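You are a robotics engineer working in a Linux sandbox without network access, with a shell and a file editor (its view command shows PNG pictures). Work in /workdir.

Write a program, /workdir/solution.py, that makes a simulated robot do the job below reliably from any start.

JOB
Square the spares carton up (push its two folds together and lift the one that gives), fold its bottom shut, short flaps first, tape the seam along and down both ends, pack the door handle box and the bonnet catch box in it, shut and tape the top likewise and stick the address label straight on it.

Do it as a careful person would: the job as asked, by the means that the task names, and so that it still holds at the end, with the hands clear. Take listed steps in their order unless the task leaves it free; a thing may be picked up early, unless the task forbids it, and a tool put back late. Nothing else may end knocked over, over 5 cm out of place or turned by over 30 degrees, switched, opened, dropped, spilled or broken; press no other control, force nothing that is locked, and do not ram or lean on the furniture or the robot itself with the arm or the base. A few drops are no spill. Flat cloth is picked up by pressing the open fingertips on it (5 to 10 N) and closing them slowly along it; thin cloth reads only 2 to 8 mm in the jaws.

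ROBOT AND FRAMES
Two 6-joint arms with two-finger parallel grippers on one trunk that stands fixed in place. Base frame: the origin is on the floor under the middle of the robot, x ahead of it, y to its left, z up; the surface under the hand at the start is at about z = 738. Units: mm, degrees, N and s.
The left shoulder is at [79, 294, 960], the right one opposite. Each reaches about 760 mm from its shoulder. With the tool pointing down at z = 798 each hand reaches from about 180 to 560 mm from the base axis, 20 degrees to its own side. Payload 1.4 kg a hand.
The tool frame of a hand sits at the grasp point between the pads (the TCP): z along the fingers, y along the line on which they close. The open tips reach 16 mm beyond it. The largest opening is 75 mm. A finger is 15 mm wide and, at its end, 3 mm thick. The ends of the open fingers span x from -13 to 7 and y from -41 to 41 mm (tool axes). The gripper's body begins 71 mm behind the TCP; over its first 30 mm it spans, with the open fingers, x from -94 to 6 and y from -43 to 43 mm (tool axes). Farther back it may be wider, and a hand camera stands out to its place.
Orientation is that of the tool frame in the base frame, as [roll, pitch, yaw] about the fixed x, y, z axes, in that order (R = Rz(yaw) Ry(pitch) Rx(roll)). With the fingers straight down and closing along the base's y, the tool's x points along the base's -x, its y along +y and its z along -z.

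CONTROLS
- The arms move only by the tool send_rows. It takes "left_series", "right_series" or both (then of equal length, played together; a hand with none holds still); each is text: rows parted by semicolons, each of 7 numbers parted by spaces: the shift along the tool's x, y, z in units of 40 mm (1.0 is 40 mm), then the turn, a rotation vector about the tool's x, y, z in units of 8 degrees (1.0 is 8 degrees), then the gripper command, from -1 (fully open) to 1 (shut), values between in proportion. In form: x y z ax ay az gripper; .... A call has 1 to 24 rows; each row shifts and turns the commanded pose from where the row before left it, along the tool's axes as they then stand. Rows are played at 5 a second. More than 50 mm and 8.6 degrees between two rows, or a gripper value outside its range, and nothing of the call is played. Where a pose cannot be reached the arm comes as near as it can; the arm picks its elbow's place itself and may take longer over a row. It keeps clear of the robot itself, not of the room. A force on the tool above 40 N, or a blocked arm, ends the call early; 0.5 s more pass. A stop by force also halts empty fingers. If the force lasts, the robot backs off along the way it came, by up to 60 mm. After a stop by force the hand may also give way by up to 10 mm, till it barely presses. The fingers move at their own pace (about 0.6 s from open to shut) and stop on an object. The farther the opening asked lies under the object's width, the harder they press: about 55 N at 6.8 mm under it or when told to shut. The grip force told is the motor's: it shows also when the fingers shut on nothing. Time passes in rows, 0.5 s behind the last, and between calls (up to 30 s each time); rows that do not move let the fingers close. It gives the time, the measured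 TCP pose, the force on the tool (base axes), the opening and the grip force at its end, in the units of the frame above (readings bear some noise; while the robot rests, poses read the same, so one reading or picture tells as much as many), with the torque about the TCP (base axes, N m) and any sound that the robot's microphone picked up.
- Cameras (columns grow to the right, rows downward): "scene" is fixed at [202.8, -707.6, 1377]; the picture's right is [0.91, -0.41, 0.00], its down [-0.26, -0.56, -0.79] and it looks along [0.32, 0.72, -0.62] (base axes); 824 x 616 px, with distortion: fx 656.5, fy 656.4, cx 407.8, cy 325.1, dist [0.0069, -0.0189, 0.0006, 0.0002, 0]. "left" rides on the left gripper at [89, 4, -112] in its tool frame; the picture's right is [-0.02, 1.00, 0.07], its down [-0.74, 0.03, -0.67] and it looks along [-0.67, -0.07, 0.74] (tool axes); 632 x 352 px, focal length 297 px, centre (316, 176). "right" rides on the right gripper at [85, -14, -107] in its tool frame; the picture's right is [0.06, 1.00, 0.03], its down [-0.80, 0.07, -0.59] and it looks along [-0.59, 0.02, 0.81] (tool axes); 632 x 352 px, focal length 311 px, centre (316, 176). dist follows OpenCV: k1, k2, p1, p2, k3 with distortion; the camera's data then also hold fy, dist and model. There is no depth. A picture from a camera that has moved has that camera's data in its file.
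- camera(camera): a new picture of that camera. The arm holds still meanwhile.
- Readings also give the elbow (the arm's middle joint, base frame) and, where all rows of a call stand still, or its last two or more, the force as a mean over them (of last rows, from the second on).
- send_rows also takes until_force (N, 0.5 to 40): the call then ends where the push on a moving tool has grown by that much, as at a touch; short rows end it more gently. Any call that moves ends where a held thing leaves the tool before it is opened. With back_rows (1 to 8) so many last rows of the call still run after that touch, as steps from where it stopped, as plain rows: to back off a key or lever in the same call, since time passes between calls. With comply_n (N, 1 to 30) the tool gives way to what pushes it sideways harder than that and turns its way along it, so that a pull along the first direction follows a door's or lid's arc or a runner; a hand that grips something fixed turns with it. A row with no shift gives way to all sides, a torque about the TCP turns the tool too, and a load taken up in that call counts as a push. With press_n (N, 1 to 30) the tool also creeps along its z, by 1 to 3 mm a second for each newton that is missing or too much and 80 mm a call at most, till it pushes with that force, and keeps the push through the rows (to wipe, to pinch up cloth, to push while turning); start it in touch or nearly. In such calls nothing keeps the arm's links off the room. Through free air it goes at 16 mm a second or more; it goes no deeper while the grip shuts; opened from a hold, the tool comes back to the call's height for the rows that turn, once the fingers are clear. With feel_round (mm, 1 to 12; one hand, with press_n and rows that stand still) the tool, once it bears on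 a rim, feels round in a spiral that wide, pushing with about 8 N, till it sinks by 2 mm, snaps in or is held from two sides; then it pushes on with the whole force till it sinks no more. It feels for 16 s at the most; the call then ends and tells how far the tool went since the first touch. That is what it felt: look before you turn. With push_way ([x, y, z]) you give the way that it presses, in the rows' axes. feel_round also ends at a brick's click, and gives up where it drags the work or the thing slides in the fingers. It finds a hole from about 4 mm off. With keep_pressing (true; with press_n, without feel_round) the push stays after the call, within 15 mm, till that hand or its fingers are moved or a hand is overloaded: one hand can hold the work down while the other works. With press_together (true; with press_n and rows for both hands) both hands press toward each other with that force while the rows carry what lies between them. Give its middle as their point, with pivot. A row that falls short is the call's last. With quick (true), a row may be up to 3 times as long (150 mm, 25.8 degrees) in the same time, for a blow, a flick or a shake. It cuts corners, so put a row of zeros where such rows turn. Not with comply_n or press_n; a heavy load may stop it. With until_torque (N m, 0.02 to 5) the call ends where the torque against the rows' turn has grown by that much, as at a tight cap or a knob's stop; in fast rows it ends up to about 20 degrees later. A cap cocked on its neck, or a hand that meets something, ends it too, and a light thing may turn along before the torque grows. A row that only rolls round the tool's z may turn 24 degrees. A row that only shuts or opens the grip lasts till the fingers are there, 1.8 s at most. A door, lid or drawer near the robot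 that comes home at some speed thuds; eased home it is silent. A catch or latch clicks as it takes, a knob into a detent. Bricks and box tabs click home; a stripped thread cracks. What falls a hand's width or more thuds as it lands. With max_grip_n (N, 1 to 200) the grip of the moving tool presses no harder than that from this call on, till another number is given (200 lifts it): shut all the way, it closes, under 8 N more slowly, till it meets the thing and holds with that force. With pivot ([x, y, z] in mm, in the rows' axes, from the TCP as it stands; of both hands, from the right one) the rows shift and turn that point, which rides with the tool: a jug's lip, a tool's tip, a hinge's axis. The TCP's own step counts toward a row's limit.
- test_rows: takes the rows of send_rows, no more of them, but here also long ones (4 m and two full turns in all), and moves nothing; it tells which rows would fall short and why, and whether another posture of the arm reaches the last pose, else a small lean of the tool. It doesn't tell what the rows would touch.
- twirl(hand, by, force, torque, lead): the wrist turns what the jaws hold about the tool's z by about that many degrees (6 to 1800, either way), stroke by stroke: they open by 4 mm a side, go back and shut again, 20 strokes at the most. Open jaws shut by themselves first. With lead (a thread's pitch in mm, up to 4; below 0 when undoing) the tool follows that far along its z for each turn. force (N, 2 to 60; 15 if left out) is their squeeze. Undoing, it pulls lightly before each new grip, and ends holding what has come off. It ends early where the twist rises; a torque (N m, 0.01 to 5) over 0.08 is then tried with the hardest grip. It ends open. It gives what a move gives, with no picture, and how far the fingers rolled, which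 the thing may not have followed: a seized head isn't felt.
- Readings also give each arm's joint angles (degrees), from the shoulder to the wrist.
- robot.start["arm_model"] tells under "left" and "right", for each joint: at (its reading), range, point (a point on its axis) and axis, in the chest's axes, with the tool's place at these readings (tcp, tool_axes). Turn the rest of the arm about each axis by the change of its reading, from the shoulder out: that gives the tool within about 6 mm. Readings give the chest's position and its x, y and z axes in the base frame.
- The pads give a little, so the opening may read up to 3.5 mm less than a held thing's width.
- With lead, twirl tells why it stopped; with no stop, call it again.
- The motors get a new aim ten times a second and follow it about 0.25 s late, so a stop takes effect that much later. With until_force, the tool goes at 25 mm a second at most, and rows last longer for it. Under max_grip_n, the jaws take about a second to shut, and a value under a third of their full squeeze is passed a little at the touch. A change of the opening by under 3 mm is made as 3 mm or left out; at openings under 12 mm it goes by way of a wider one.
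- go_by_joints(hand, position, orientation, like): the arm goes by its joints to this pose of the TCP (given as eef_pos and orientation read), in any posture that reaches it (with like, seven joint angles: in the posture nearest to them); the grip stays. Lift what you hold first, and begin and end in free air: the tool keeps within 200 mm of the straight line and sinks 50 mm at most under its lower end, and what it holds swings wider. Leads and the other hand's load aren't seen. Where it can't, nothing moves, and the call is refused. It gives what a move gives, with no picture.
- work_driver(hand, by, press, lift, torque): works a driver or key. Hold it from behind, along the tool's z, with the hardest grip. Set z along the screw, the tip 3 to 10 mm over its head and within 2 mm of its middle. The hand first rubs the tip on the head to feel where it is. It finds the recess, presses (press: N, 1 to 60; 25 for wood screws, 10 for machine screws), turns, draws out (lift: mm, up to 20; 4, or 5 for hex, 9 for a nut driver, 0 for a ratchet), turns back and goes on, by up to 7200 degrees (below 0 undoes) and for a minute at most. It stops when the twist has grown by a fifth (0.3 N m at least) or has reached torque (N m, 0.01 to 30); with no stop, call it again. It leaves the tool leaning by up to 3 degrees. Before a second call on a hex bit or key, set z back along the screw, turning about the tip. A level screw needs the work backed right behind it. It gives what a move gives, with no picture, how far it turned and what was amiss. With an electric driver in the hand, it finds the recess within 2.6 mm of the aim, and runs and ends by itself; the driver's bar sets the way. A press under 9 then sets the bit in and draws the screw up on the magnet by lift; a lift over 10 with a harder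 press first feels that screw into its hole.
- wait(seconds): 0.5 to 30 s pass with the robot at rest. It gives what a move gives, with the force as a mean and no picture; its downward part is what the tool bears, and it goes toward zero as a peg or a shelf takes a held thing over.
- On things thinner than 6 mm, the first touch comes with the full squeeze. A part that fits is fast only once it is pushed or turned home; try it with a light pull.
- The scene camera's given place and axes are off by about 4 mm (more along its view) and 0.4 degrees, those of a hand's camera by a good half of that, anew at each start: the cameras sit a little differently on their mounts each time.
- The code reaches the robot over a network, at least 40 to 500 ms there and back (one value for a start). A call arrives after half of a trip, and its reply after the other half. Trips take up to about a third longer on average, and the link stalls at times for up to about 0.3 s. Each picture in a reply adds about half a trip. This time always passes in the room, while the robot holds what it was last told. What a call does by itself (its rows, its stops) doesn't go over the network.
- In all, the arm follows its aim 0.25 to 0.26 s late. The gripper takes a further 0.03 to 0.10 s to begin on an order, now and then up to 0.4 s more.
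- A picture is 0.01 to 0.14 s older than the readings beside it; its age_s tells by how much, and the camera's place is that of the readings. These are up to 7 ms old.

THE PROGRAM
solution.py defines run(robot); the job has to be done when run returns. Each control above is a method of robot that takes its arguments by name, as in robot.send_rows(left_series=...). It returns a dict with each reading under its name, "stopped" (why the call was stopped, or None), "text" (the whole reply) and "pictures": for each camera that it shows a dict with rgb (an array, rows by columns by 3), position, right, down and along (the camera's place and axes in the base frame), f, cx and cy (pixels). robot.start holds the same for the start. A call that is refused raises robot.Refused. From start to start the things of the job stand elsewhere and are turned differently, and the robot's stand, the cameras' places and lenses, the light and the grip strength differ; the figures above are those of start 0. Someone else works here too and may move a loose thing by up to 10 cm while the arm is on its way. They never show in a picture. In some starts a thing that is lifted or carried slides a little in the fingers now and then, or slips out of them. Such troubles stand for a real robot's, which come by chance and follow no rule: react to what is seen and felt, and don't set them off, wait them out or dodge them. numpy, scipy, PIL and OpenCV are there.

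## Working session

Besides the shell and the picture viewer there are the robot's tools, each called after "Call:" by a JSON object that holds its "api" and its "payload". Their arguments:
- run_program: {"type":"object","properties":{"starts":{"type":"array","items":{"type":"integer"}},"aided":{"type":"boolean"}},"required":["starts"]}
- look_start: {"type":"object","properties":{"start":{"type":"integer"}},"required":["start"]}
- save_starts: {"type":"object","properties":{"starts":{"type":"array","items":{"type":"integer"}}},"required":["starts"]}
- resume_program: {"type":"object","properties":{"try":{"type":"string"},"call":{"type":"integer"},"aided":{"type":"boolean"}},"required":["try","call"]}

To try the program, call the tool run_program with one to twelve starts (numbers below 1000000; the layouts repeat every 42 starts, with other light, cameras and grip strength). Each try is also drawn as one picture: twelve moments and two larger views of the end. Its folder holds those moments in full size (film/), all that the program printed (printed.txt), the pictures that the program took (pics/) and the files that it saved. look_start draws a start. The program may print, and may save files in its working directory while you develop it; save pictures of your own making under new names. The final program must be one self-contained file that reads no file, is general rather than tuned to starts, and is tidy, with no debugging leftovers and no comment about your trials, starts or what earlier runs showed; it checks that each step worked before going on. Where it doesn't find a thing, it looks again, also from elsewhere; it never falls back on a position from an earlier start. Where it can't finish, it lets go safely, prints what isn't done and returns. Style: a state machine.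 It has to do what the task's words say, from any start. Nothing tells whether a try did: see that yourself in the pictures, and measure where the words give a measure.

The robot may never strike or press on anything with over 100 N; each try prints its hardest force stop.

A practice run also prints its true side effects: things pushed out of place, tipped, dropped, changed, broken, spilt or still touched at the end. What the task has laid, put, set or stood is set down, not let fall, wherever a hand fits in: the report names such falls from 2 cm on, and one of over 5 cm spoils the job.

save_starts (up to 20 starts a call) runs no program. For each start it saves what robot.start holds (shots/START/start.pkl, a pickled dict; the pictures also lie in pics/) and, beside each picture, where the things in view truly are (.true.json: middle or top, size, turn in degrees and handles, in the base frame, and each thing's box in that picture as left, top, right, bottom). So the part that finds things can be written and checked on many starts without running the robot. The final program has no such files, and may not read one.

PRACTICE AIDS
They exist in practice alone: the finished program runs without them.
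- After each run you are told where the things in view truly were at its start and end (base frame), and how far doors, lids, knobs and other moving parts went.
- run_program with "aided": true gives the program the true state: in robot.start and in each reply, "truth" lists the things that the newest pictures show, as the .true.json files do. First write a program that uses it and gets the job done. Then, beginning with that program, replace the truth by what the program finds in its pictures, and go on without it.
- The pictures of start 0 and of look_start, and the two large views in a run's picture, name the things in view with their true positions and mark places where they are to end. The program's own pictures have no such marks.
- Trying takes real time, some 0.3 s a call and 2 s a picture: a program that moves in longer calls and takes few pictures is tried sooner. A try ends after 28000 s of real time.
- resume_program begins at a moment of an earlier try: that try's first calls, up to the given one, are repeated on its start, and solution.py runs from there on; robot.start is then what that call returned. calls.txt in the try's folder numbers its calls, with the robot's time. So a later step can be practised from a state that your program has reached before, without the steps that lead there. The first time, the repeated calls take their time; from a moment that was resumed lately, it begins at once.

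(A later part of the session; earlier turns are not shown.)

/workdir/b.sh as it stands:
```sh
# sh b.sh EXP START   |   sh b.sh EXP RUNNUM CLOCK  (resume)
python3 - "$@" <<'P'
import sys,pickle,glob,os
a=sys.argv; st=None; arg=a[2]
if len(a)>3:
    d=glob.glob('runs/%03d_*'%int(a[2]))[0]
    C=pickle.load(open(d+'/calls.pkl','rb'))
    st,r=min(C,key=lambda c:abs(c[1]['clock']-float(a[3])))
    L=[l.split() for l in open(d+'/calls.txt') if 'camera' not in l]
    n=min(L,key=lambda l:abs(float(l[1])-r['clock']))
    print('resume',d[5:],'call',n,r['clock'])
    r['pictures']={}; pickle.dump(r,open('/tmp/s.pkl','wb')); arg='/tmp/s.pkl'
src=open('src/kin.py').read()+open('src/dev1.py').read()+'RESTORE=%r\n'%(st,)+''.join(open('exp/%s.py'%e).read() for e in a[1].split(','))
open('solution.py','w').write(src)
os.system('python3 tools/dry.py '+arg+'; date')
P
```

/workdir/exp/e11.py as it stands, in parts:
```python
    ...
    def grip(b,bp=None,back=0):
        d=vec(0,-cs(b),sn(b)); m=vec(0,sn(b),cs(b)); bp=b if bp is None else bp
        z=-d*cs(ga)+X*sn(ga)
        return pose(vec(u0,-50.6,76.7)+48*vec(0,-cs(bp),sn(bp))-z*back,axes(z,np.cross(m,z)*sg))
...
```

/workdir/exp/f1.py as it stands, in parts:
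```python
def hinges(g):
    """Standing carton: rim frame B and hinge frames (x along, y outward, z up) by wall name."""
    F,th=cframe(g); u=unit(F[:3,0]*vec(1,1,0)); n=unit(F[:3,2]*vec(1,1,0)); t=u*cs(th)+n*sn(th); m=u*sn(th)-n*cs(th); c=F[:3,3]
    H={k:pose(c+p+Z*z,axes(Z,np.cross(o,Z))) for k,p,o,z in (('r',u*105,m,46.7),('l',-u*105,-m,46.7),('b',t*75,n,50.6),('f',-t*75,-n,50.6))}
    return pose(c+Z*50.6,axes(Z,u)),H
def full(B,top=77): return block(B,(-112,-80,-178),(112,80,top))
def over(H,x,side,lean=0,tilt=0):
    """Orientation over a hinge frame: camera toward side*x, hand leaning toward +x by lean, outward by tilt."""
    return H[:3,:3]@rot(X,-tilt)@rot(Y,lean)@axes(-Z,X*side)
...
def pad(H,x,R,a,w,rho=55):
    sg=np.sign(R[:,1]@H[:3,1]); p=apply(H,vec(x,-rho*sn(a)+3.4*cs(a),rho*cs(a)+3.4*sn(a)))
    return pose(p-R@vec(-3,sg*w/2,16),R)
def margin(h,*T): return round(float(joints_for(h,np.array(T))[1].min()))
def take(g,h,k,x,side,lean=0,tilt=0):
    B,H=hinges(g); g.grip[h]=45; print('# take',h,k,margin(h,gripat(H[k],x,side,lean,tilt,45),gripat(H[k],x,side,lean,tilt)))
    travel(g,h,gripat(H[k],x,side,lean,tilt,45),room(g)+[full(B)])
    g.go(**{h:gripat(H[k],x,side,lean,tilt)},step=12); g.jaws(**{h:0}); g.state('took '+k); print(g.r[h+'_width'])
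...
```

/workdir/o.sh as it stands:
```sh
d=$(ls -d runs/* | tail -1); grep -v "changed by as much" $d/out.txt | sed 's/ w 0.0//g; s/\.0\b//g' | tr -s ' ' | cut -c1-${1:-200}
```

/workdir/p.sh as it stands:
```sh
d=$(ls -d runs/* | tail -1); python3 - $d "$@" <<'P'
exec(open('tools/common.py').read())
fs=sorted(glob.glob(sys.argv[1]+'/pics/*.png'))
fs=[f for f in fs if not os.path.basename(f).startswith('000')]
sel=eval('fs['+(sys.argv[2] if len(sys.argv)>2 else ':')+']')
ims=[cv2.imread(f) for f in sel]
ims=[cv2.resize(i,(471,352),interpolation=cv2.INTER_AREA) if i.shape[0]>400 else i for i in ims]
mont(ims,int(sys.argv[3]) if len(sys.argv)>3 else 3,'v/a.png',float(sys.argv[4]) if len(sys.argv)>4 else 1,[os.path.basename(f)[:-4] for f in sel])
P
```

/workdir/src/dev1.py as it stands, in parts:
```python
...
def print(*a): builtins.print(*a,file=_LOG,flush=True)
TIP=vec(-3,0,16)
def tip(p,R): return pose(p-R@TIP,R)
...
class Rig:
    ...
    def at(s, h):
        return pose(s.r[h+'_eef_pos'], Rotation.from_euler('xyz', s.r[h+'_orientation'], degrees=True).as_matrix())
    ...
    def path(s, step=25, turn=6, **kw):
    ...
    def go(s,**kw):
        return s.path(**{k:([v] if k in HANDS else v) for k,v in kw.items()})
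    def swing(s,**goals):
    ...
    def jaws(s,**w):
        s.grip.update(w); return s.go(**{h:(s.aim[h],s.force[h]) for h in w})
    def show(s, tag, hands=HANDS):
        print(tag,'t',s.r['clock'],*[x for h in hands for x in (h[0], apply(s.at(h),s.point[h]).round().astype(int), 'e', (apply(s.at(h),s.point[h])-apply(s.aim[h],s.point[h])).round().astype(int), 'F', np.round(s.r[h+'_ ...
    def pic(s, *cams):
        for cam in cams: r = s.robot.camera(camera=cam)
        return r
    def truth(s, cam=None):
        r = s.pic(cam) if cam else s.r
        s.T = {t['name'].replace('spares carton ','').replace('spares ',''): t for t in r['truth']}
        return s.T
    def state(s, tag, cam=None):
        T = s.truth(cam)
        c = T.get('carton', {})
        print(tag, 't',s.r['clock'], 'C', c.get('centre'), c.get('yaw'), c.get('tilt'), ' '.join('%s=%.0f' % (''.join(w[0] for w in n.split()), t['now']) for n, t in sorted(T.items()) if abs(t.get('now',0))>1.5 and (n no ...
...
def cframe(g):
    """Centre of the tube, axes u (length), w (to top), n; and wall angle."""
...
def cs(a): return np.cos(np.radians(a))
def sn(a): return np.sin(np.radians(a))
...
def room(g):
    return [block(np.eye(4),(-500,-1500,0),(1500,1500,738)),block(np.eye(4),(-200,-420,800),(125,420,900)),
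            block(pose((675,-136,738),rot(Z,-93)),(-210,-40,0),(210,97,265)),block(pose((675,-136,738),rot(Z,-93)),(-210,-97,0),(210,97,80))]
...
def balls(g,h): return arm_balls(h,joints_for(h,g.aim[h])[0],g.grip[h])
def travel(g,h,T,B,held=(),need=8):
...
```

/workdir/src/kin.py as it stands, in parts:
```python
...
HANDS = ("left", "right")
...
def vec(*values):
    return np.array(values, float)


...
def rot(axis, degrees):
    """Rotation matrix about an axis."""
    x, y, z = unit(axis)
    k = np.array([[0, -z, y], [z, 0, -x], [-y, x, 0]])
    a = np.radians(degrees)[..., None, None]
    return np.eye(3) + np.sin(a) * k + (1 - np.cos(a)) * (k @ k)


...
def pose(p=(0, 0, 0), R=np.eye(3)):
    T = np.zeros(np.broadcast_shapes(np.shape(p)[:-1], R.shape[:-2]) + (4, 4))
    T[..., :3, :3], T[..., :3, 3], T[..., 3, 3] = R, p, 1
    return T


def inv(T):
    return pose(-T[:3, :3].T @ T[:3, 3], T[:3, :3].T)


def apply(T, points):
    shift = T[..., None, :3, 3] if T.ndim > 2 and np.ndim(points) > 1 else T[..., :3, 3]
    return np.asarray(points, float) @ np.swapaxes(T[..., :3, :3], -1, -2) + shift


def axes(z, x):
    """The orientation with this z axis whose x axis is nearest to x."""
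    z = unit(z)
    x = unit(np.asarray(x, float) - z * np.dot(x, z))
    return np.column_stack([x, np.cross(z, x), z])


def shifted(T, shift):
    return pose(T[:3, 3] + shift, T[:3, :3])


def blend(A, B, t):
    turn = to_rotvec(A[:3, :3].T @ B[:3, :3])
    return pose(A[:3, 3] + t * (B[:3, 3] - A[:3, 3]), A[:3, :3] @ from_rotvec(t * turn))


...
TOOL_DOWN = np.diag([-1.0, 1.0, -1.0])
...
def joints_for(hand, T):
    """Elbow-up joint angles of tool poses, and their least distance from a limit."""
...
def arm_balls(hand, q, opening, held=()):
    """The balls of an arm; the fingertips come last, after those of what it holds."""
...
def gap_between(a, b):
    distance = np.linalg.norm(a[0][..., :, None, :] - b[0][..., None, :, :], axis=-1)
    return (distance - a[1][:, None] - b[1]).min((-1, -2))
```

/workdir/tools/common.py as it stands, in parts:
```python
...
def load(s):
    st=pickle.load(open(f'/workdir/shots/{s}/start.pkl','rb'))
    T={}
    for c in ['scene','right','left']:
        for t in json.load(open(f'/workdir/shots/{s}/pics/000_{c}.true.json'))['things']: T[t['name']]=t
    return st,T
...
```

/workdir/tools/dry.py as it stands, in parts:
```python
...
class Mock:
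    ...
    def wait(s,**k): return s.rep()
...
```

```bash
cd /workdir
cat > exp/f2.py <<'E'

KNOWN=('carton','inside','door handle box','bonnet catch box','address label','label feeder','leaflet','blue tape gun')
G1=pose([-58,-17,2],rot(Y,-15)@TOOL_DOWN)
G=G1@pose(R=rot(Z,180))
ROLLER=vec(141,-50,0)
def gun(g,tag,B,*cams):
    if cams: g.truth(cams[0]); [g.pic(c) for c in cams[1:]]
    g.state(tag); T=g.T; R=B[:3,:3]
    print('    roller',apply(inv(B)@g.at('right')@inv(G),ROLLER).round(),'F',(g.r['right_force']@R).round(),'L',apply(inv(B)@g.at('left'),TIP).round(),(g.r['left_force']@R).round(),[(n,{k:v for k,v in T[n].items() if k not in('name','box')}) for n in T if 'flap' not in n and 'wall' not in n and n not in KNOWN])
def work(B,x,z,phi,fx=0,fz=0,y=0):
    R=axes(-Y,X*cs(phi)-Z*sn(phi))
    return B@pose(vec(x,y,z)-R@ROLLER,R)@G,B[:3,:3]@vec(fx,0,fz)
def getgun(g):
    F=pose([487,-555,767],rot(Z,-15)); A=F@G1; g.grip['right']=60
    g.swing(right=shifted(A,Z*150)); g.go(right=shifted(A,Z*50)); g.go(right=A,step=10); g.jaws(right=0)
    g.load['right']=(4.5,tuple(float(x) for x in apply(inv(G1),vec(10,0,0))))
    F=pose([470,-530,767],rot(Z,45))
    g.path(right=[shifted(A,Z*15),shifted(F@G1,Z*15),F@G1],step=8); g.load['right']=None; g.go(right=F@G1); g.jaws(right=60)
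    g.go(right=shifted(F@G1,Z*80)); A=F@G; g.swing(right=shifted(A,Z*80)); g.pic('right'); g.go(right=A,step=10); g.jaws(right=0); print(g.r['right_width'])
    g.load['right']=(4.5,tuple(float(x) for x in apply(inv(G),vec(10,0,0)))); g.point['right']=apply(inv(G),ROLLER)
    g.go(right=shifted(A,Z*260),step=15)
def hold(B,x,z,f=0,lean=40): return B@tip(vec(x,0,z),rot(Y,-lean)@TOOL_DOWN),-Z*f
E
cat > exp/e19.py <<'E'

def main(g):
    g.truth('scene')
    g.go(**{h:shifted(g.aim[h],Z*45+Y*s*30) for h,s in zip(HANDS,(1,-1))})
    g.swing(right=pose((350,-330,1020),rot(Y,-25)@TOOL_DOWN))
    take(g,'left','b',-20,-1,-42); B,H=hinges(g); F=cframe(g)[0]; Q=inv(F)@g.aim['left']
    E=pose((385,-65,865),rot(Z,-44)@rot(X,-90)); W=[shifted(blend(F,E,t),Z*8)@Q for t in np.linspace(0,1,4)]+[E@Q]; print('#',margin('left',*W))
    g.path(left=W); g.assume=E; g.jaws(left=45); g.go(left=shifted(g.aim['left'],Z*45)); g.state('turned','scene')
    B,H=hinges(g); w=36; g.grip={'left':w,'right':w}
    K={'left':('b',-15,-1,-12),'right':('f',-15,-1,0)}
    def P(a,f,rho=50): return {h:(pad(H[k],x,over(H[k],x,s,l,np.interp(a,(0,75),(20,42))),a,w,rho),H[k][:3,:3]@vec(0,-cs(a),-sn(a))*f) for h,(k,x,s,l) in K.items()}
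    print('#',[gap_between(*[arm_balls(h,joints_for(h,P(a,0)[h][0])[0],w) for h in HANDS]).round() for a in (0,45,65,90)],[margin(h,P(a,0)[h][0]) for h in HANDS for a in (0,90)])
    for h in HANDS: travel(g,h,shifted(P(-15,0)[h][0],Z*35),room(g)+[full(B)])
    g.go(**P(-15,0))
    for a,f in ((0,0),(10,3),(20,6),(35,7),(50,7),(65,7),(80,7),(90,8),(70,2),(40,0)):
        g.go(**P(a,f),step=6)
        if a in (50,90,40): g.state(a); g.show('  ')
    g.go(**{h:shifted(g.aim[h],Z*50+B[:3,1]*s*20) for h,s in zip(HANDS,(1,-1))})
    g.swing(right=pose((350,-380,1020),rot(Y,-25)@TOOL_DOWN))
    getgun(g); g.show('gun')
    g.truth('scene'); B,H=hinges(g); B=shifted(B,Z*3.4)
    g.grip['left']=50; g.swing(left=hold(B,-70,70)[0])
    g.swing(right=work(B,170,50,90)[0]); gun(g,'over',B,'scene','left','right')
E
sh b.sh f1,f2,e19 22 100
```

```text
# take left b 28
# 38
# [np.float64(87.0), np.float64(32.0), np.float64(24.0), np.float64(21.0)] [-9, 13, 19, 21]

[('main', 414, 'for h in HANDS: travel(g,h,shifted(P(-15,0)[h][0],'), ('travel', 323, "o=balls(g,HANDS[h=='left']); a=joints_for(h,g.aim[")] AssertionError(('left', array([-31.9,  57.2,  13.8, 100.8, -21.8,   8.4]), np.float64(-27.61197462881512)))
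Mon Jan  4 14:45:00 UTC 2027
resume 022_start13 call ['61', '100.2', 's', 'wait'] 100.2
```

```bash
cd /workdir && python3 - <<'P'
s=open('exp/e19.py').read()
s=s.replace("""    K={'left':('b',-15,-1,-12),'right':('f',-15,-1,0)}
""","""    K={}
    for h,k in (('left','b'),('right','f')):
        best=max((joints_for(h,np.array([shifted(pad(H[k],-15,over(H[k],0,s,l,np.interp(a,(0,75),(20,42))),a,36,50),Z*(35 if a<0 else 0)) for a in (-15,0,45,90)]))[1].min()-abs(l)*.2,s,l) for s in (1,-1) for l in range(-35,36,5))
        K[h]=(k,-15)+best[1:]; print('#',best)
""").replace("g.go(**{h:shifted(g.aim[h],Z*50+B[:3,1]*s*20) for h,s in zip(HANDS,(1,-1))})","g.go(**{h:shifted(P(0,0)[h][0],Z*25) for h in HANDS})")
open('exp/e19.py','w').write(s)
P
sh b.sh f1,f2,e19 22 100
```

```text
# take left b 28
# 38
# (np.float64(31.557687626460535), -1, -35)
# (np.float64(26.53272117153496), -1, 20)
# [np.float64(79.0), np.float64(32.0), np.float64(21.0), np.float64(16.0)] [47, 47, 31, 31]

[('main', 424, "getgun(g); g.show('gun')"), ('getgun', 400, 'g.go(right=shifted(A,Z*260),step=15)'), ('go', 229, 'return s.path(**{k:([v] if k in HANDS else v) for ')] AssertionError(('right', array([ 441. , -583. ,  956.8]), array([-47. ,  50.5,  41.3,  88.7,  15. ,  87.9]), np.float64(-0.6918943278084271)))
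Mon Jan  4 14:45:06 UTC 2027
resume 022_start13 call ['61', '100.2', 's', 'wait'] 100.2
```

```bash
cd /workdir && sed -i 's/    g.go(right=shifted(A,Z\*260),step=15)/    g.path(right=[shifted(A,Z*60),shifted(A,vec(-100,80,230))],step=15)/' exp/f2.py && sed -i 's/-abs(l)\*.2,s,l/-abs(l)*.5,s,l/' exp/e19.py && sh b.sh f1,f2,e19 22 100
```

```text
dry ok 48 calls
# take left b 28
# 38
# (np.float64(21.057687626460535), -1, -35)
# (np.float64(24.87723478315263), 1, 0)
# [np.float64(87.0), np.float64(34.0), np.float64(25.0), np.float64(24.0)] [47, 47, 32, 46]

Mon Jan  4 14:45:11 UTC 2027
resume 022_start13 call ['61', '100.2', 's', 'wait'] 100.2
```

Call:
{"api": "resume_program", "payload": {"try": "022_start13", "call": 61, "aided": true}}

```text
start 13: the program ran to its end; ended at 174 s after 48 calls; force stops 0; side effects: parcel gun is still touched; picture: runs/025_start13/film.png
truly, at the start (base frame, mm): spares carton middle [394.0, -155.0, 740.0], turned -100.0 degrees; door handle box middle [347.0, 103.0, 755.0], turned -130.0 degrees; spares carton inside top [350.0, -148.0, 817.0], turned -100.0 degrees; bonnet catch box middle [358.0, 258.0, 756.0], turned 29.0 degrees; address label middle [545.0, 205.0, 814.0], turned -101.0 degrees; spares carton left bottom flap middle [316.0, -111.0, 747.0], turned to 0.0 degrees (shut 90.0, open 0.0); spares carton front bottom flap middle [307.0, -140.0, 740.0], turned to 0.0 degrees (shut 90.0, open 0.0); label feeder middle [571.0, 199.0, 776.0], turned -101.0 degrees; spares carton left wall middle [399.0, -126.0, 747.0], turned to 2.0 degrees (shut 90.0, open 0.0); spares carton back bottom flap middle [281.0, -288.0, 749.0], turned to 0.0 degrees (shut 90.0, open 0.0); spares carton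 right bottom flap middle [280.0, -318.0, 743.0], turned to -0.0 degrees (shut 90.0, open 0.0); spares carton back wall middle [368.0, -303.0, 749.0], turned to 178.0 degrees (shut 90.0, open 0.0); spares carton left top flap middle [483.0, -140.0, 747.0], turned to 0.0 degrees (shut 90.0, open 0.0); spares carton front top flap middle [482.0, -171.0, 740.0], turned to 0.0 degrees (shut 90.0, open 0.0); spares carton right wall middle [363.0, -333.0, 743.0], turned to 2.0 degrees (shut 90.0, open 0.0); spares carton back top flap middle [456.0, -318.0, 749.0], turned to 0.0 degrees (shut 90.0, open 0.0)
truly, at the end (base frame, mm): spares carton middle [313.0, -164.0, 865.0], turned -17.0 degrees; spares carton inside top [335.0, -91.0, 910.0], turned -17.0 degrees; address label middle [545.0, 205.0, 814.0], turned -101.0 degrees; spares carton back bottom flap middle [364.0, -20.0, 954.0], turned to 0.1 degrees (shut 90.0, open 0.0); blue tape gun middle [559.0, -202.0, 1114.0], turned -62.0 degrees; spares carton left bottom flap middle [272.0, -73.0, 913.0], turned to 88.7 degrees (shut 90.0, open 0.0); spares carton front bottom flap middle [321.0, -137.0, 941.0], turned to 48.8 degrees (shut 90.0, open 0.0); spares carton back wall middle [364.0, -20.0, 865.0], turned to 92.6 degrees (shut 90.0, open 0.0); spares carton left wall middle [236.0, -60.0, 865.0], turned to 87.4 degrees (shut 90.0, open 0.0); spares carton right bottom flap middle [405.0, -111.0, 914.0], turned to 86.7 degrees (shut 90.0, open 0.0); spares carton right wall middle [441.0, -123.0, 865.0], turned to 87.4 degrees (shut 90.0, open 0.0); spares carton back top flap middle [364.0, -19.0, 776.0], turned to -0.5 degrees (shut 90.0, open 0.0); spares carton left top flap middle [237.0, -61.0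, 780.0], turned to 0.7 degrees (shut 90.0, open 0.0); spares carton front top flap middle [313.0, -164.0, 776.0], turned to 0.9 degrees (shut 90.0, open 0.0); spares carton right top flap middle [441.0, -123.0, 780.0], turned to 0.0 degrees (shut 90.0, open 0.0); leaflet middle [674.0, -136.0, 871.0], turned -93.0 degrees
truly, parts that move: spares carton left bottom flap turns from 90 (shut) to 0 (open) degrees: 0 at the start, 0 to 95.8 on the way, 88.7 at the end; spares carton front bottom flap turns from 90 (shut) to 0 (open) degrees: 0 at the start, -1.4 to 90.3 on the way, 48.8 at the end; spares carton left wall turns from 90 (shut) to 0 (open) degrees: 2 at the start, 2 to 87.9 on the way, 87.4 at the end; spares carton back bottom flap turns from 90 (shut) to 0 (open) degrees: 0 at the start, -7.8 to 13.4 on the way, 0.1 at the end; spares carton right bottom flap turns from 90 (shut) to 0 (open) degrees: -0 at the start, -0 to 95.7 on the way, 86.7 at the end; spares carton back wall turns from 90 (shut) to 0 (open) degrees: 178 at the start, 92.2 to 178 on the way, 92.6 at the end; spares carton left top flap turns from 90 (shut) to 0 (open) degrees: 0 at the start, 0 to 0.7 on the way, 0.7 at the end; spares carton front top flap turns from 90 (shut) to 0 (open) degrees: 0 at the start, 0 to 9.8 on the way, 0.9 at the end
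```

```bash
cd /workdir && sh o.sh && sh p.sh 1: 2
```

```text
# take left b 28
took b t 109.9 C [297, -73, 865] -79 90 bbf=-5 lbf=87 lw=88 rbf=87
2.6
# 38
turned t 114.3 C [337, -112, 865] -44 90 bbf=-4 lbf=87 lw=87 rbf=87
# (np.float64(20.014120712690243), -1, -35)
# (np.float64(25.03866135897121), 1, 0)
# [np.float64(85), np.float64(29), np.float64(19), np.float64(17)] [46, 46, 33, 47]
50 t 125 C [330, -123, 864] -42 90 bbf=8 btf=-4 fbf=60 ftf=8 lbf=89 lw=88 rbf=87
 t 125 l [411 -20 963] e [10 14 2] F [3 9 8] r [380 -91 953] e [-4 -7 -8] F [-2 -4 5]
90 t 128.9 C [333, -121, 865] -42 90 bbf=-8 fbf=90 ftf=4 lbf=90 lw=87 rbf=90
 t 128.9 l [427 -22 941] e [35 21 10] F [ 2 11 13] r [386 -86 931] e [ -7 -11 0] F [-4 -5 13]
STOP stopped in row 4 (left hand): the held thing left the tool; the commanded pose is now the measured one
40 t 131.7 C [329, -140, 865] -33 90 fbf=58 lbf=89 lw=87 rbf=87
 t 131.7 l [406 -27 958] e [0 0 0] F [0 0 0] r [379 -89 966] e [0 0 0] F [ 0 -1 1]
21.8
gun t 163.4 l [427 -6 995] e [ 0 0 -2] F [ 0 0 -1] r [ 507 -386 999] e [2 0 2] F [ 0 0 -5]
over t 172 C [313, -164, 865] -17 90 fbf=49 lbf=89 lw=87 rbf=87
 roller [170. -2. 54.] F [-2. -1. -5.] L [-70. 1. 68.] [ 1. -1. 0.] []
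```

View /workdir/v/a.png

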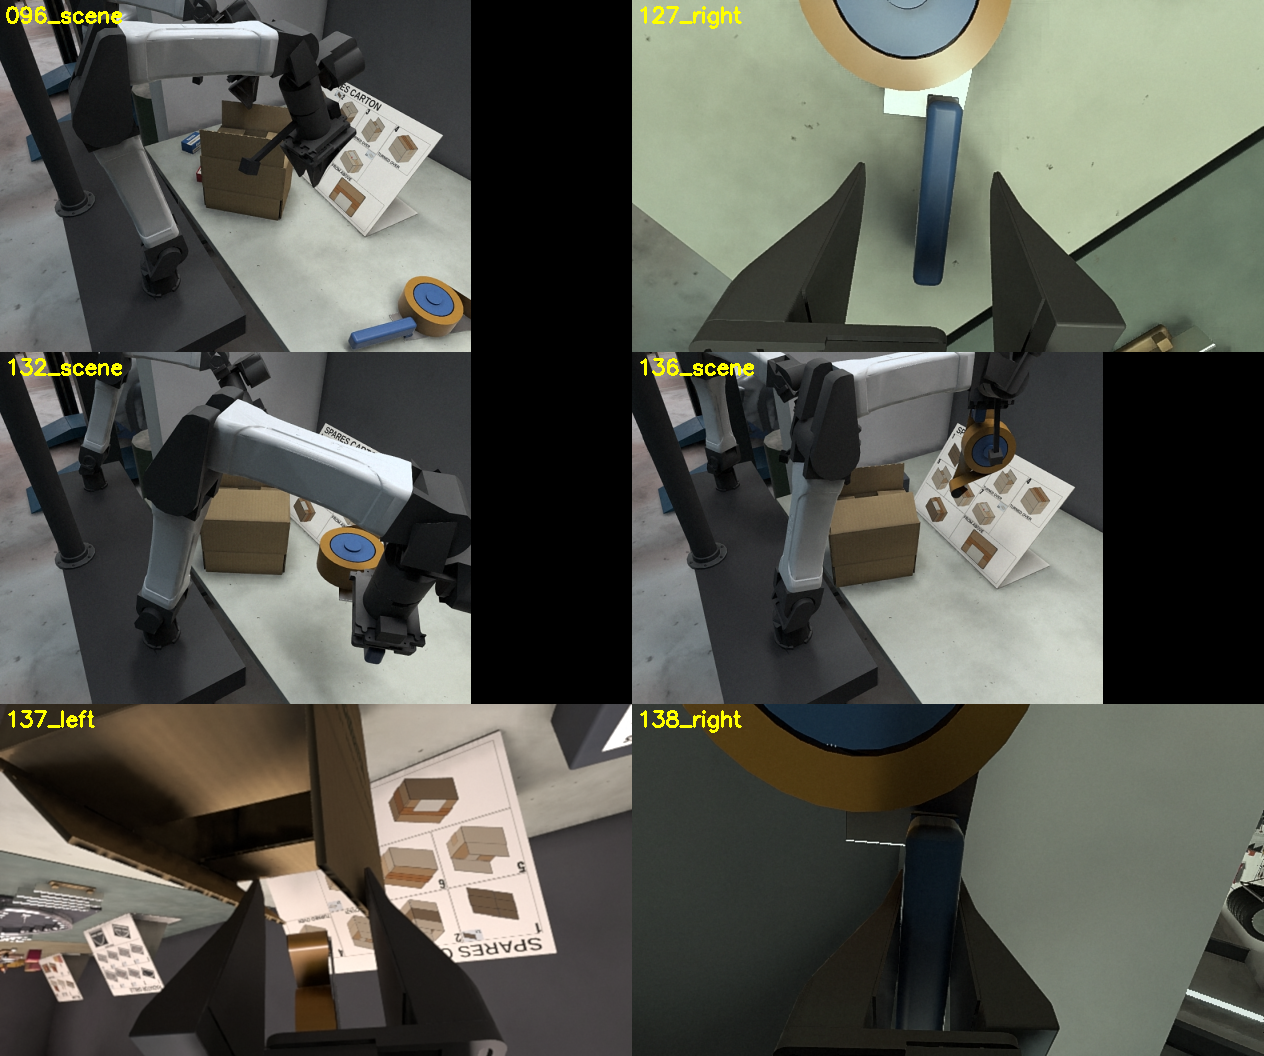

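```bash
cd /workdir
cat > exp/e20.py <<'E'

def main(g):
    g.truth('scene')
    g.go(left=shifted(g.aim['left'],Z*40),right=shifted(g.aim['right'],vec(-20,-130,30)))
    h='left'; x=-15; lean=-30
    take(g,h,'b',x,-1,lean); B,H=hinges(g); F=cframe(g)[0]; Q=inv(F)@g.aim[h]
    E=pose((385,-65,865),rot(Z,-44)@rot(X,-90)); W=[shifted(blend(F,E,t),Z*8)@Q for t in np.linspace(0,1,4)]+[E@Q]; print('#',margin(h,*W))
    g.path(left=W); g.assume=E; g.state('turned','scene')
    B,H=hinges(g); H=H['b']; A=g.aim[h]
    def tw(a): return H@pose(R=rot(X,a))@inv(H)@A
    print('# twist',[margin(h,tw(a)) for a in (20,40,60)])
    for a in (20,40,60): g.go(left=(tw(a),-Z*2.5),turn=4); g.state(a); g.show('   ',[h])
    R=g.aim[h][:3,:3]
    for w in (15,30,45):
        g.grip[h]=w; g.go(left=(pad(H,x,R,a,w,46),-Z*3))
    g.state('opened'); R1=over(H,x,-1,lean,10)
    g.path(left=[(pad(H,x,blend(pose(R=R),pose(R=R1),t)[:3,:3],a+10*t,45,48),-Z*(3+4*t)) for t in (.25,.5,.75,1)]); g.state('upright'); g.show('   ',[h])
    for b in (80,90): g.go(left=(pad(H,x,R1,b,45,48),-Z*10),step=6); g.state(b); g.show('   ',[h])
    g.path(left=[pad(H,x,R1,80,45,48),pad(H,x,R1,50,45,48),shifted(pad(H,x,R1,0,45,48),Z*30)],step=10); g.state('rel','scene')
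    B,H=hinges(g); B=shifted(B,Z*3.4)
    g.grip['left']=60; g.swing(left=hold(B,-70,75)[0])
    g.swing(right=work(B,170,50,90)[0]); gun(g,'over',B,'left')
    g.path(left=[hold(B,-70,35),hold(B,-70,15,8),hold(B,-70,2,15)],step=6); gun(g,'hold',B,'left')
    W=[(160,20,92),(150,-50,92),(128,-50,92),(121,-50,92,-2),(121,-50,92,-3.5),(121,-30,92,-3),(121,-5,90,-3),(117,9,80,-2,-2),(105,12.5,75,0,-5),(80,12.5,75,0,-6),(50,12.5,75,0,-6)]
    print('#',[margin('right',work(B,*w)[0]) for w in W],[round(gap_between(arm_balls('right',joints_for('right',work(B,*w)[0])[0],22),balls(g,'left'))) for w in W])
    for i,w in enumerate(W):
        g.go(right=work(B,*w),step=5 if i>1 else 15); gun(g,w,B,*{4:('scene',),7:('scene','left'),10:('scene','left')}.get(i,()))
E
sh b.sh f1,f2,e20 25 174
```

```text
dry ok 40 calls
# take left b 28
# 37
# twist [43, 47, 27]
# [41, 42, 45, 45, 45, 45, 47, 57, 61, 59, 58] [229, 215, 194, 187, 187, 188, 181, 140, 110, 89, 64]

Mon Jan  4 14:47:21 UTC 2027
resume 025_start13 call ['109', '173.5', 's', 'wait'] 173.5
```

Call:
{"api": "resume_program", "payload": {"try": "025_start13", "call": 109, "aided": true}}

```text
start 13: the program ran to its end; ended at 225 s after 40 calls; force stops 0; side effects: parcel back is still touched; parcel left bottom is still touched; parcel gun is still touched; parcel back bottom is still touched; picture: runs/026_start13/film.png
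truly, at the start (base frame, mm): spares carton middle [394.0, -155.0, 740.0], turned -100.0 degrees; door handle box middle [347.0, 103.0, 755.0], turned -130.0 degrees; spares carton inside top [350.0, -148.0, 817.0], turned -100.0 degrees; bonnet catch box middle [358.0, 258.0, 756.0], turned 29.0 degrees; address label middle [545.0, 205.0, 814.0], turned -101.0 degrees; spares carton left bottom flap middle [316.0, -111.0, 747.0], turned to 0.0 degrees (shut 90.0, open 0.0); spares carton front bottom flap middle [307.0, -140.0, 740.0], turned to 0.0 degrees (shut 90.0, open 0.0); label feeder middle [571.0, 199.0, 776.0], turned -101.0 degrees; spares carton left wall middle [399.0, -126.0, 747.0], turned to 2.0 degrees (shut 90.0, open 0.0); spares carton back bottom flap middle [281.0, -288.0, 749.0], turned to 0.0 degrees (shut 90.0, open 0.0); spares carton right bottom flap middle [280.0, -318.0, 743.0], turned to -0.0 degrees (shut 90.0, open 0.0); spares carton back wall middle [368.0, -303.0, 749.0], turned to 178.0 degrees (shut 90.0, open 0.0); spares carton left top flap middle [483.0, -140.0, 747.0], turned to 0.0 degrees (shut 90.0, open 0.0); spares carton front top flap middle [482.0, -171.0, 740.0], turned to 0.0 degrees (shut 90.0, open 0.0); spares carton right wall middle [363.0, -333.0, 743.0], turned to 2.0 degrees (shut 90.0, open 0.0); spares carton back top flap middle [456.0, -318.0, 749.0], turned to 0.0 degrees (shut 90.0, open 0.0)
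truly, at the end (base frame, mm): spares carton middle [246.0, -133.0, 865.0], turned -48.0 degrees; address label middle [545.0, 205.0, 814.0], turned -101.0 degrees; spares carton left bottom flap middle [256.0, -31.0, 896.0], turned to 113.8 degrees (shut 90.0, open 0.0); spares carton left wall middle [233.0, -4.0, 865.0], turned to 88.2 degrees (shut 90.0, open 0.0); blue tape gun middle [385.0, -163.0, 1049.0], turned -75.0 degrees; spares carton back bottom flap middle [351.0, -44.0, 950.0], turned to 24.3 degrees (shut 90.0, open 0.0); spares carton back wall middle [363.0, -34.0, 865.0], turned to 91.8 degrees (shut 90.0, open 0.0); spares carton front bottom flap middle [267.0, -114.0, 941.0], turned to 48.5 degrees (shut 90.0, open 0.0); spares carton left top flap middle [233.0, -5.0, 780.0], turned to 0.7 degrees (shut 90.0, open 0.0); spares carton right bottom flap middle [352.0, -134.0, 914.0], turned to 86.8 degrees (shut 90.0, open 0.0); spares carton right wall middle [376.0, -163.0, 865.0], turned to 88.2 degrees (shut 90.0, open 0.0); spares carton front top flap middle [247.0, -133.0, 776.0], turned to 0.8 degrees (shut 90.0, open 0.0); spares carton right top flap middle [376.0, -163.0, 780.0], turned to 0.0 degrees (shut 90.0, open 0.0); label feeder middle [571.0, 199.0, 776.0], turned -101.0 degrees; leaflet middle [674.0, -136.0, 871.0], turned -93.0 degrees
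truly, parts that move: spares carton left bottom flap turns from 90 (shut) to 0 (open) degrees: 0 at the start, 0 to 113.8 on the way, 113.8 at the end; spares carton front bottom flap turns from 90 (shut) to 0 (open) degrees: 0 at the start, -1.4 to 90.3 on the way, 48.5 at the end; spares carton left wall turns from 90 (shut) to 0 (open) degrees: 2 at the start, 2 to 88.5 on the way, 88.2 at the end; spares carton back bottom flap turns from 90 (shut) to 0 (open) degrees: 0 at the start, -7.8 to 43.3 on the way, 24.3 at the end; spares carton right bottom flap turns from 90 (shut) to 0 (open) degrees: -0 at the start, -0 to 95.7 on the way, 86.8 at the end; spares carton back wall turns from 90 (shut) to 0 (open) degrees: 178 at the start, 91.5 to 178 on the way, 91.8 at the end; spares carton left top flap turns from 90 (shut) to 0 (open) degrees: 0 at the start, 0 to 0.7 on the way, 0.7 at the end; spares carton front top flap turns from 90 (shut) to 0 (open) degrees: 0 at the start, 0 to 9.8 on the way, 0.8 at the end
```

```bash
cd /workdir && sh o.sh 400 && sh p.sh 2: 2
```

```text
# take left b 28
took b t 179.3 C [326, -159, 865] -13 90 fbf=49 lbf=89 lw=88 rbf=87
2.6
# 37
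turned t 181.5 C [317, -119, 869] -43 90 fbf=49 lbf=89 lw=88 rbf=87
# twist [42, 45, 29]
20 t 183.3 C [318, -120, 867] -44 90 bbf=17 fbf=49 lbf=88 lw=88 rbf=87
 t 183.3 l [416 -27 958] e [-5 -2 0] F [0 0 2]
40 t 185.1 C [320, -120, 867] -44 90 bbf=37 fbf=49 lbf=88 lw=88 rbf=88
 t 185.1 l [409 -36 951] e [-3 -2 0] F [0 0 2]
60 t 186.7 C [317, -131, 864] -47 81 bbf=43 fbf=50 lbf=89 lw=88 rbf=88
 t 186.7 l [397 -59 964] e [ -9 -18 23] F [-4 -1 14]
opened t 190.1 C [290, -151, 864] -42 90 bbf=11 fbf=62 ftf=9 lbf=89 lw=88 rbf=87
upright t 193.1 C [248, -108, 905] -60 104 bbf=18 fbf=49 lbf=88 lw=88 rbf=87
 t 193.1 l [371 -39 929] e [ 2 12 -14] F [1 0 6]
80 t 194.2 C [248, -100, 910] -62 107 bbf=23 btf=2 fbf=49 lbf=88 lw=88 rbf=87
 t 194.2 l [374 -39 927] e [ 6 14 -8] F [2 0 8]
90 t 195.2 C [246, -91, 913] -67 109 bbf=28 btf=4 fbf=49 lbf=88 lw=88 rbf=87
 t 195.2 l [377 -42 924] e [11 12 -2] F [ 4 -1 10]
rel t 198.6 C [286, -125, 865] -47 90 bbf=16 fbf=49 lbf=88 lw=88 rbf=86
over t 201.8 C [277, -133, 865] -41 90 bbf=17 fbf=49 lbf=88 lw=88 rbf=86
 roller [168. 1. 51.] F [ 2. 0. -2.] L [-68. 2. 76.] [ 0. -1. -0.] []
hold t 205.5 C [255, -137, 865] -45 90 bbf=23 fbf=48 lbf=113 lw=88 rbf=86
 roller [169. 1. 51.] F [ 1. 1. -4.] L [-87. 3. -6.] [-1. -1. 19.] []
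# [42, 43, 46, 47, 47, 47, 49, 57, 54, 53, 52] [229, 215, 194, 187, 187, 188, 181, 139, 109, 88, 63]
(160, 20, 92) t 206.9 C [255, -137, 865] -45 90 bbf=24 fbf=48 lbf=113 lw=88 rbf=86
 roller [160. -0. 21.] F [ 0. 1. -3.] L [-87. 5. -6.] [-2. -1. 18.] []
(150, -50, 92) t 208.5 C [255, -137, 865] -45 90 bbf=24 fbf=48 lbf=113 lw=88 rbf=86
 roller [149. 0. -49.] F [ 1. 0. -4.] L [-87. 5. -6.] [-1. -1. 18.] []
(128, -50, 92) t 210.1 C [255, -137, 865] -45 90 bbf=24 fbf=48 lbf=113 lw=88 rbf=86
 roller [128. -0. -49.] F [ 2. 0. -3.] L [-86. 4. -6.] [-3. -1. 18.] []
(121, -50, 92, -2) t 211.1 C [255, -137, 865] -45 90 bbf=24 fbf=48 lbf=113 lw=88 rbf=86
 roller [ 93. -6. -51.] F [ 2. 0. -3.] L [-86. 5. -6.] [-2. -1. 17.] []
(121, -50, 92, -3.5) t 211.9 C [255, -137, 865] -45 90 bbf=24 fbf=48 lbf=113 lw=88 rbf=86
 roller [ 91. -6. -51.] F [ 4. 1. -4.] L [-87. 5. -6.] [-2. -0. 17.] []
(121, -30, 92, -3) t 213.6 C [255, -137, 865] -45 90 bbf=24 fbf=48 lbf=113 lw=88 rbf=86
 roller [ 92. -6. -34.] F [ 2. 0. -4.] L [-87. 5. -6.] [-2. -1. 18.] []
(121, -5, 90, -3) t 215.4 C [255, -137, 865] -45 90 bbf=24 fbf=48 lbf=113 lw=88 rbf=86
 roller [92. -6. -8.] F [ 2. 0. -3.] L [-87. 5. -6.] [-2. -1. 18.] []
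(117, 9, 80, -2, -2) t 217.8 C [255, -137, 865] -45 90 bbf=24 fbf=48 lbf=113 lw=88 rbf=86
 roller [ 92. -13. -5.] F [ 1. 1. -4.] L [-87. 5. -6.] [-2. -0. 18.] []
(105, 12.5, 75, 0, -5) t 220 C [255, -137, 865] -45 90 bbf=24 fbf=48 lbf=113 lw=88 rbf=86
 roller [ 93. -32. -22.] F [ 1. -1. -3.] L [-87. 5. -6.] [-2. 1. 18.] []
(80, 12.5, 75, 0, -6) t 221.8 C [255, -137, 865] -45 90 bbf=24 fbf=48 lbf=113 lw=88 rbf=86
 roller [ 92. -39. -25.] F [ 3. -1. -5.] L [-86. 5. -6.] [-3. -1. 19.] []
(50, 12.5, 75, 0, -6) t 223.6 C [246, -134, 865] -48 90 bbf=24 btf=2 fbf=48 lbf=114 lw=88 rbf=87
 roller [ 85. -45. -22.] F [ 4. 1. -4.] L [-89. 5. -7.] [-3. -1. 17.] []
```

View /workdir/v/a.png

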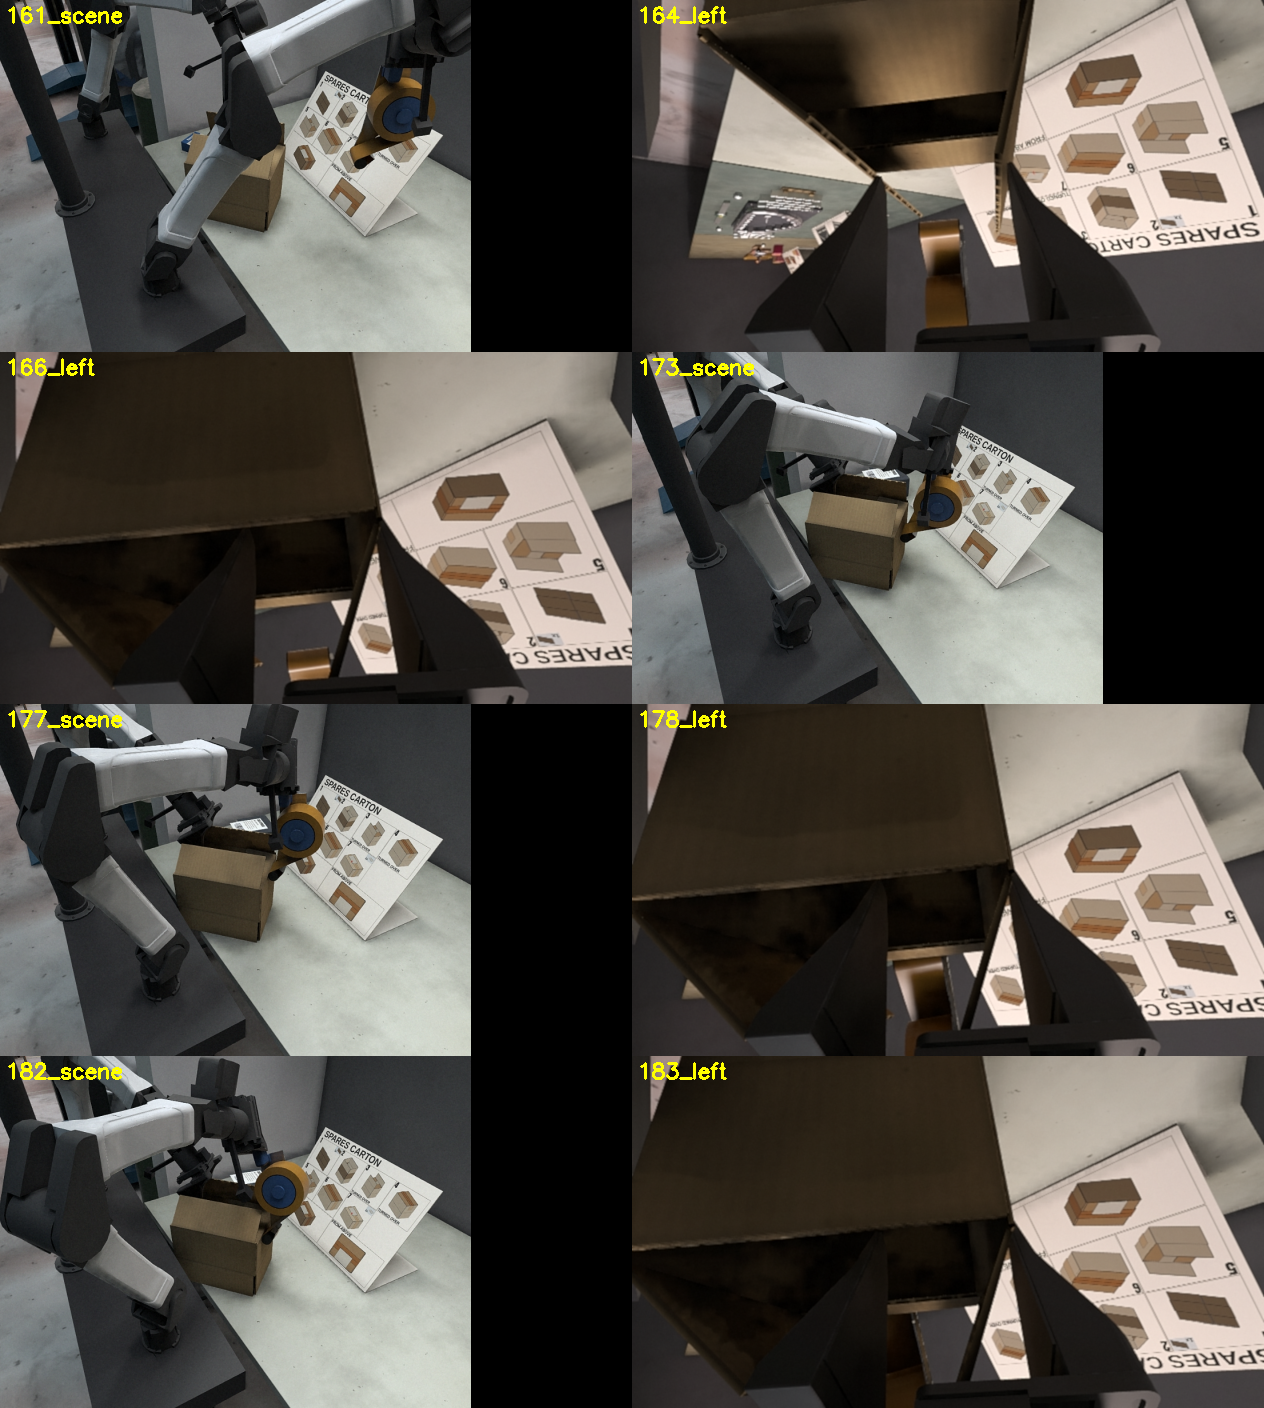

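```bash
cd /workdir
cat > exp/e21.py <<'E'

def main(g):
    g.truth('scene'); h='left'; L=70
    for k,sg in (('b',1),('f',-1)):
        B,H=hinges(g); H=H[k]
        R=over(H,0,-sg,-sg*L); A=pose(apply(H,vec(-sg*84,1.7,58)),R)
        def tw(a,back=0): return H@pose(R=rot(X,a))@inv(H)@A@pose(-Z*back)
        print('# twist',[margin(h,tw(a),tw(a,50)) for a in (0,20,40,60,75)])
        g.grip[h]=45; travel(g,h,tw(0,55),room(g)+[full(B)]); g.pic('left'); g.go(left=tw(0),step=12); g.jaws(left=0); g.state('took'); print(g.r['left_width'])
        for a in (40,65,78): g.path(left=[(tw(b),-Z*3) for b in (a-12,a)],turn=4); g.state(a); g.show('   ',[h])
        g.pic('scene'); g.r=g.robot.wait(seconds=10)
        g.go(left=tw(50)); g.jaws(left=30); g.go(left=tw(50,60)); g.state('rel','scene')
    getgun(g); g.truth('scene')
    B,H=hinges(g); B=shifted(B,Z*3.4)
    g.grip['left']=75; travel(g,h,hold(B,-75,80)[0],room(g)+[full(B)])
    g.swing(right=work(B,170,50,90)[0]); gun(g,'over',B,'left')
    g.path(left=[hold(B,-75,40),hold(B,-75,20,8),hold(B,-75,6,18)],step=6); gun(g,'hold',B,'left')
E
sh b.sh f1,f2,e21 25 114.3
```

```text
dry ok 52 calls
# twist [28, 25, 21, 18, 10]
# twist [31, 25, 18, 12, 4]

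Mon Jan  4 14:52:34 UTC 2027
resume 025_start13 call ['71', '114.3', 's', 'send_rows'] 114.3
```

Call:
{"api": "resume_program", "payload": {"try": "025_start13", "call": 71, "aided": true}}

```text
start 13: the program ran to its end; ended at 215 s after 52 calls; force stops 0; side effects: parcel back is still touched; parcel left bottom is still touched; parcel back bottom is still touched; parcel gun is still touched; picture: runs/027_start13/film.png
truly, at the start (base frame, mm): spares carton middle [394.0, -155.0, 740.0], turned -100.0 degrees; door handle box middle [347.0, 103.0, 755.0], turned -130.0 degrees; spares carton inside top [350.0, -148.0, 817.0], turned -100.0 degrees; bonnet catch box middle [358.0, 258.0, 756.0], turned 29.0 degrees; address label middle [545.0, 205.0, 814.0], turned -101.0 degrees; spares carton left bottom flap middle [316.0, -111.0, 747.0], turned to 0.0 degrees (shut 90.0, open 0.0); spares carton front bottom flap middle [307.0, -140.0, 740.0], turned to 0.0 degrees (shut 90.0, open 0.0); label feeder middle [571.0, 199.0, 776.0], turned -101.0 degrees; spares carton left wall middle [399.0, -126.0, 747.0], turned to 2.0 degrees (shut 90.0, open 0.0); spares carton back bottom flap middle [281.0, -288.0, 749.0], turned to 0.0 degrees (shut 90.0, open 0.0); spares carton right bottom flap middle [280.0, -318.0, 743.0], turned to -0.0 degrees (shut 90.0, open 0.0); spares carton back wall middle [368.0, -303.0, 749.0], turned to 178.0 degrees (shut 90.0, open 0.0); spares carton left top flap middle [483.0, -140.0, 747.0], turned to 0.0 degrees (shut 90.0, open 0.0); spares carton front top flap middle [482.0, -171.0, 740.0], turned to 0.0 degrees (shut 90.0, open 0.0); spares carton right wall middle [363.0, -333.0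, 743.0], turned to 2.0 degrees (shut 90.0, open 0.0); spares carton back top flap middle [456.0, -318.0, 749.0], turned to 0.0 degrees (shut 90.0, open 0.0)
truly, at the end (base frame, mm): spares carton middle [341.0, -114.0, 865.0], turned -45.0 degrees; door handle box middle [344.0, 106.0, 755.0], turned -134.0 degrees; spares carton inside top [395.0, -60.0, 910.0], turned -45.0 degrees; bonnet catch box middle [358.0, 258.0, 756.0], turned 29.0 degrees; address label middle [545.0, 205.0, 814.0], turned -101.0 degrees; spares carton left bottom flap middle [347.0, -15.0, 909.0], turned to 93.6 degrees (shut 90.0, open 0.0); spares carton left wall middle [321.0, 13.0, 865.0], turned to 87.5 degrees (shut 90.0, open 0.0); blue tape gun middle [552.0, -229.0, 1110.0], turned -72.0 degrees; spares carton back bottom flap middle [435.0, -28.0, 944.0], turned to 42.2 degrees (shut 90.0, open 0.0); spares carton back wall middle [453.0, -10.0, 865.0], turned to 92.5 degrees (shut 90.0, open 0.0); spares carton front bottom flap middle [355.0, -100.0, 948.0], turned to 32.8 degrees (shut 90.0, open 0.0); spares carton left top flap middle [322.0, 13.0, 780.0], turned to 1.4 degrees (shut 90.0, open 0.0); spares carton right bottom flap middle [447.0, -110.0, 913.0], turned to 88.5 degrees (shut 90.0, open 0.0); spares carton front top flap middle [341.0, -114.0, 776.0], turned to 0.5 degrees (shut 90.0, open 0.0); spares carton right wall middle [473.0, -137.0, 865.0], turned to 87.5 degrees (shut 90.0, open 0.0); spares carton right top flap middle [473.0, -138.0, 780.0], turned to 0.0 degrees (shut 90.0, open 0.0)
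truly, parts that move: spares carton left bottom flap turns from 90 (shut) to 0 (open) degrees: 0 at the start, 0 to 95.8 on the way, 93.6 at the end; spares carton front bottom flap turns from 90 (shut) to 0 (open) degrees: 0 at the start, -4.4 to 58.7 on the way, 32.8 at the end; spares carton left wall turns from 90 (shut) to 0 (open) degrees: 2 at the start, 2 to 90.5 on the way, 87.5 at the end; spares carton back bottom flap turns from 90 (shut) to 0 (open) degrees: 0 at the start, -7.2 to 73.2 on the way, 42.2 at the end; spares carton right bottom flap turns from 90 (shut) to 0 (open) degrees: -0 at the start, -0 to 95.7 on the way, 88.5 at the end; spares carton back wall turns from 90 (shut) to 0 (open) degrees: 178 at the start, 89.5 to 178 on the way, 92.5 at the end; spares carton left top flap turns from 90 (shut) to 0 (open) degrees: 0 at the start, 0 to 1.8 on the way, 1.4 at the end; spares carton front top flap turns from 90 (shut) to 0 (open) degrees: 0 at the start, 0 to 2.1 on the way, 0.5 at the end
```

```bash
cd /workdir && sh o.sh 400 && sh p.sh 1: 3 0.7
```

```text
# twist [28, 25, 21, 18, 10]
took t 120.7 C [344, -114, 865] -42 90 bbf=-4 lbf=87 lw=88 rbf=87
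2.6
40 t 123.5 C [343, -115, 866] -43 90 bbf=37 lbf=87 lw=88 rbf=88
 t 123.5 l [375 18 961] e [1 3 2] F [-2 2 6]
65 t 125.7 C [342, -116, 865] -43 90 bbf=63 lbf=87 lw=88 rbf=89
 t 125.7 l [366 7 946] e [2 3 6] F [-1 2 7]
78 t 127.1 C [340, -121, 868] -44 90 bbf=73 fbf=-4 ftf=2 lbf=88 lw=88 rbf=89
 t 127.1 l [362 3 941] e [ 1 2 12] F [-2 4 9]
rel t 141.6 C [341, -122, 865] -44 90 bbf=42 lbf=87 lw=88 rbf=88
# twist [32, 26, 20, 14, 5]
took t 147.5 C [347, -114, 865] -42 90 bbf=42 fbf=2 lbf=87 lw=88 rbf=88
2.6
40 t 150.3 C [355, -114, 869] -42 91 bbf=42 fbf=39 lbf=87 lw=90 rbf=87
 t 150.3 l [316 -50 962] e [-1 -2 3] F [-2 1 3]
65 t 152.5 C [390, -117, 906] -37 103 bbf=42 fbf=50 lbf=87 lw=90 rbf=87
 t 152.5 l [346 -36 976] e [19 2 36] F [-2 4 12]
78 t 153.9 C [382, -126, 920] -38 112 bbf=42 btf=10 fbf=57 lbf=89 ltf=2 lw=87 rbf=88
 t 153.9 l [345 -34 972] e [15 0 43] F [ 0 -1 7]
rel t 168.5 C [350, -101, 865] -50 90 bbf=42 fbf=33 lbf=88 lw=87 rbf=88
21.8
over t 209.3 C [350, -101, 865] -50 90 bbf=42 fbf=33 lbf=88 lw=87 rbf=88
 roller [172. 0. 50.] F [ 2. 0. -3.] L [-76. 1. 81.] [-0. -0. 0.] []
hold t 213.3 C [341, -114, 865] -45 90 bbf=42 fbf=33 lbf=94 lw=88 rbf=88
 roller [171. 1. 50.] F [ 1. 1. -4.] L [-92. 8. -1.] [-3. -1. 22.] []
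```

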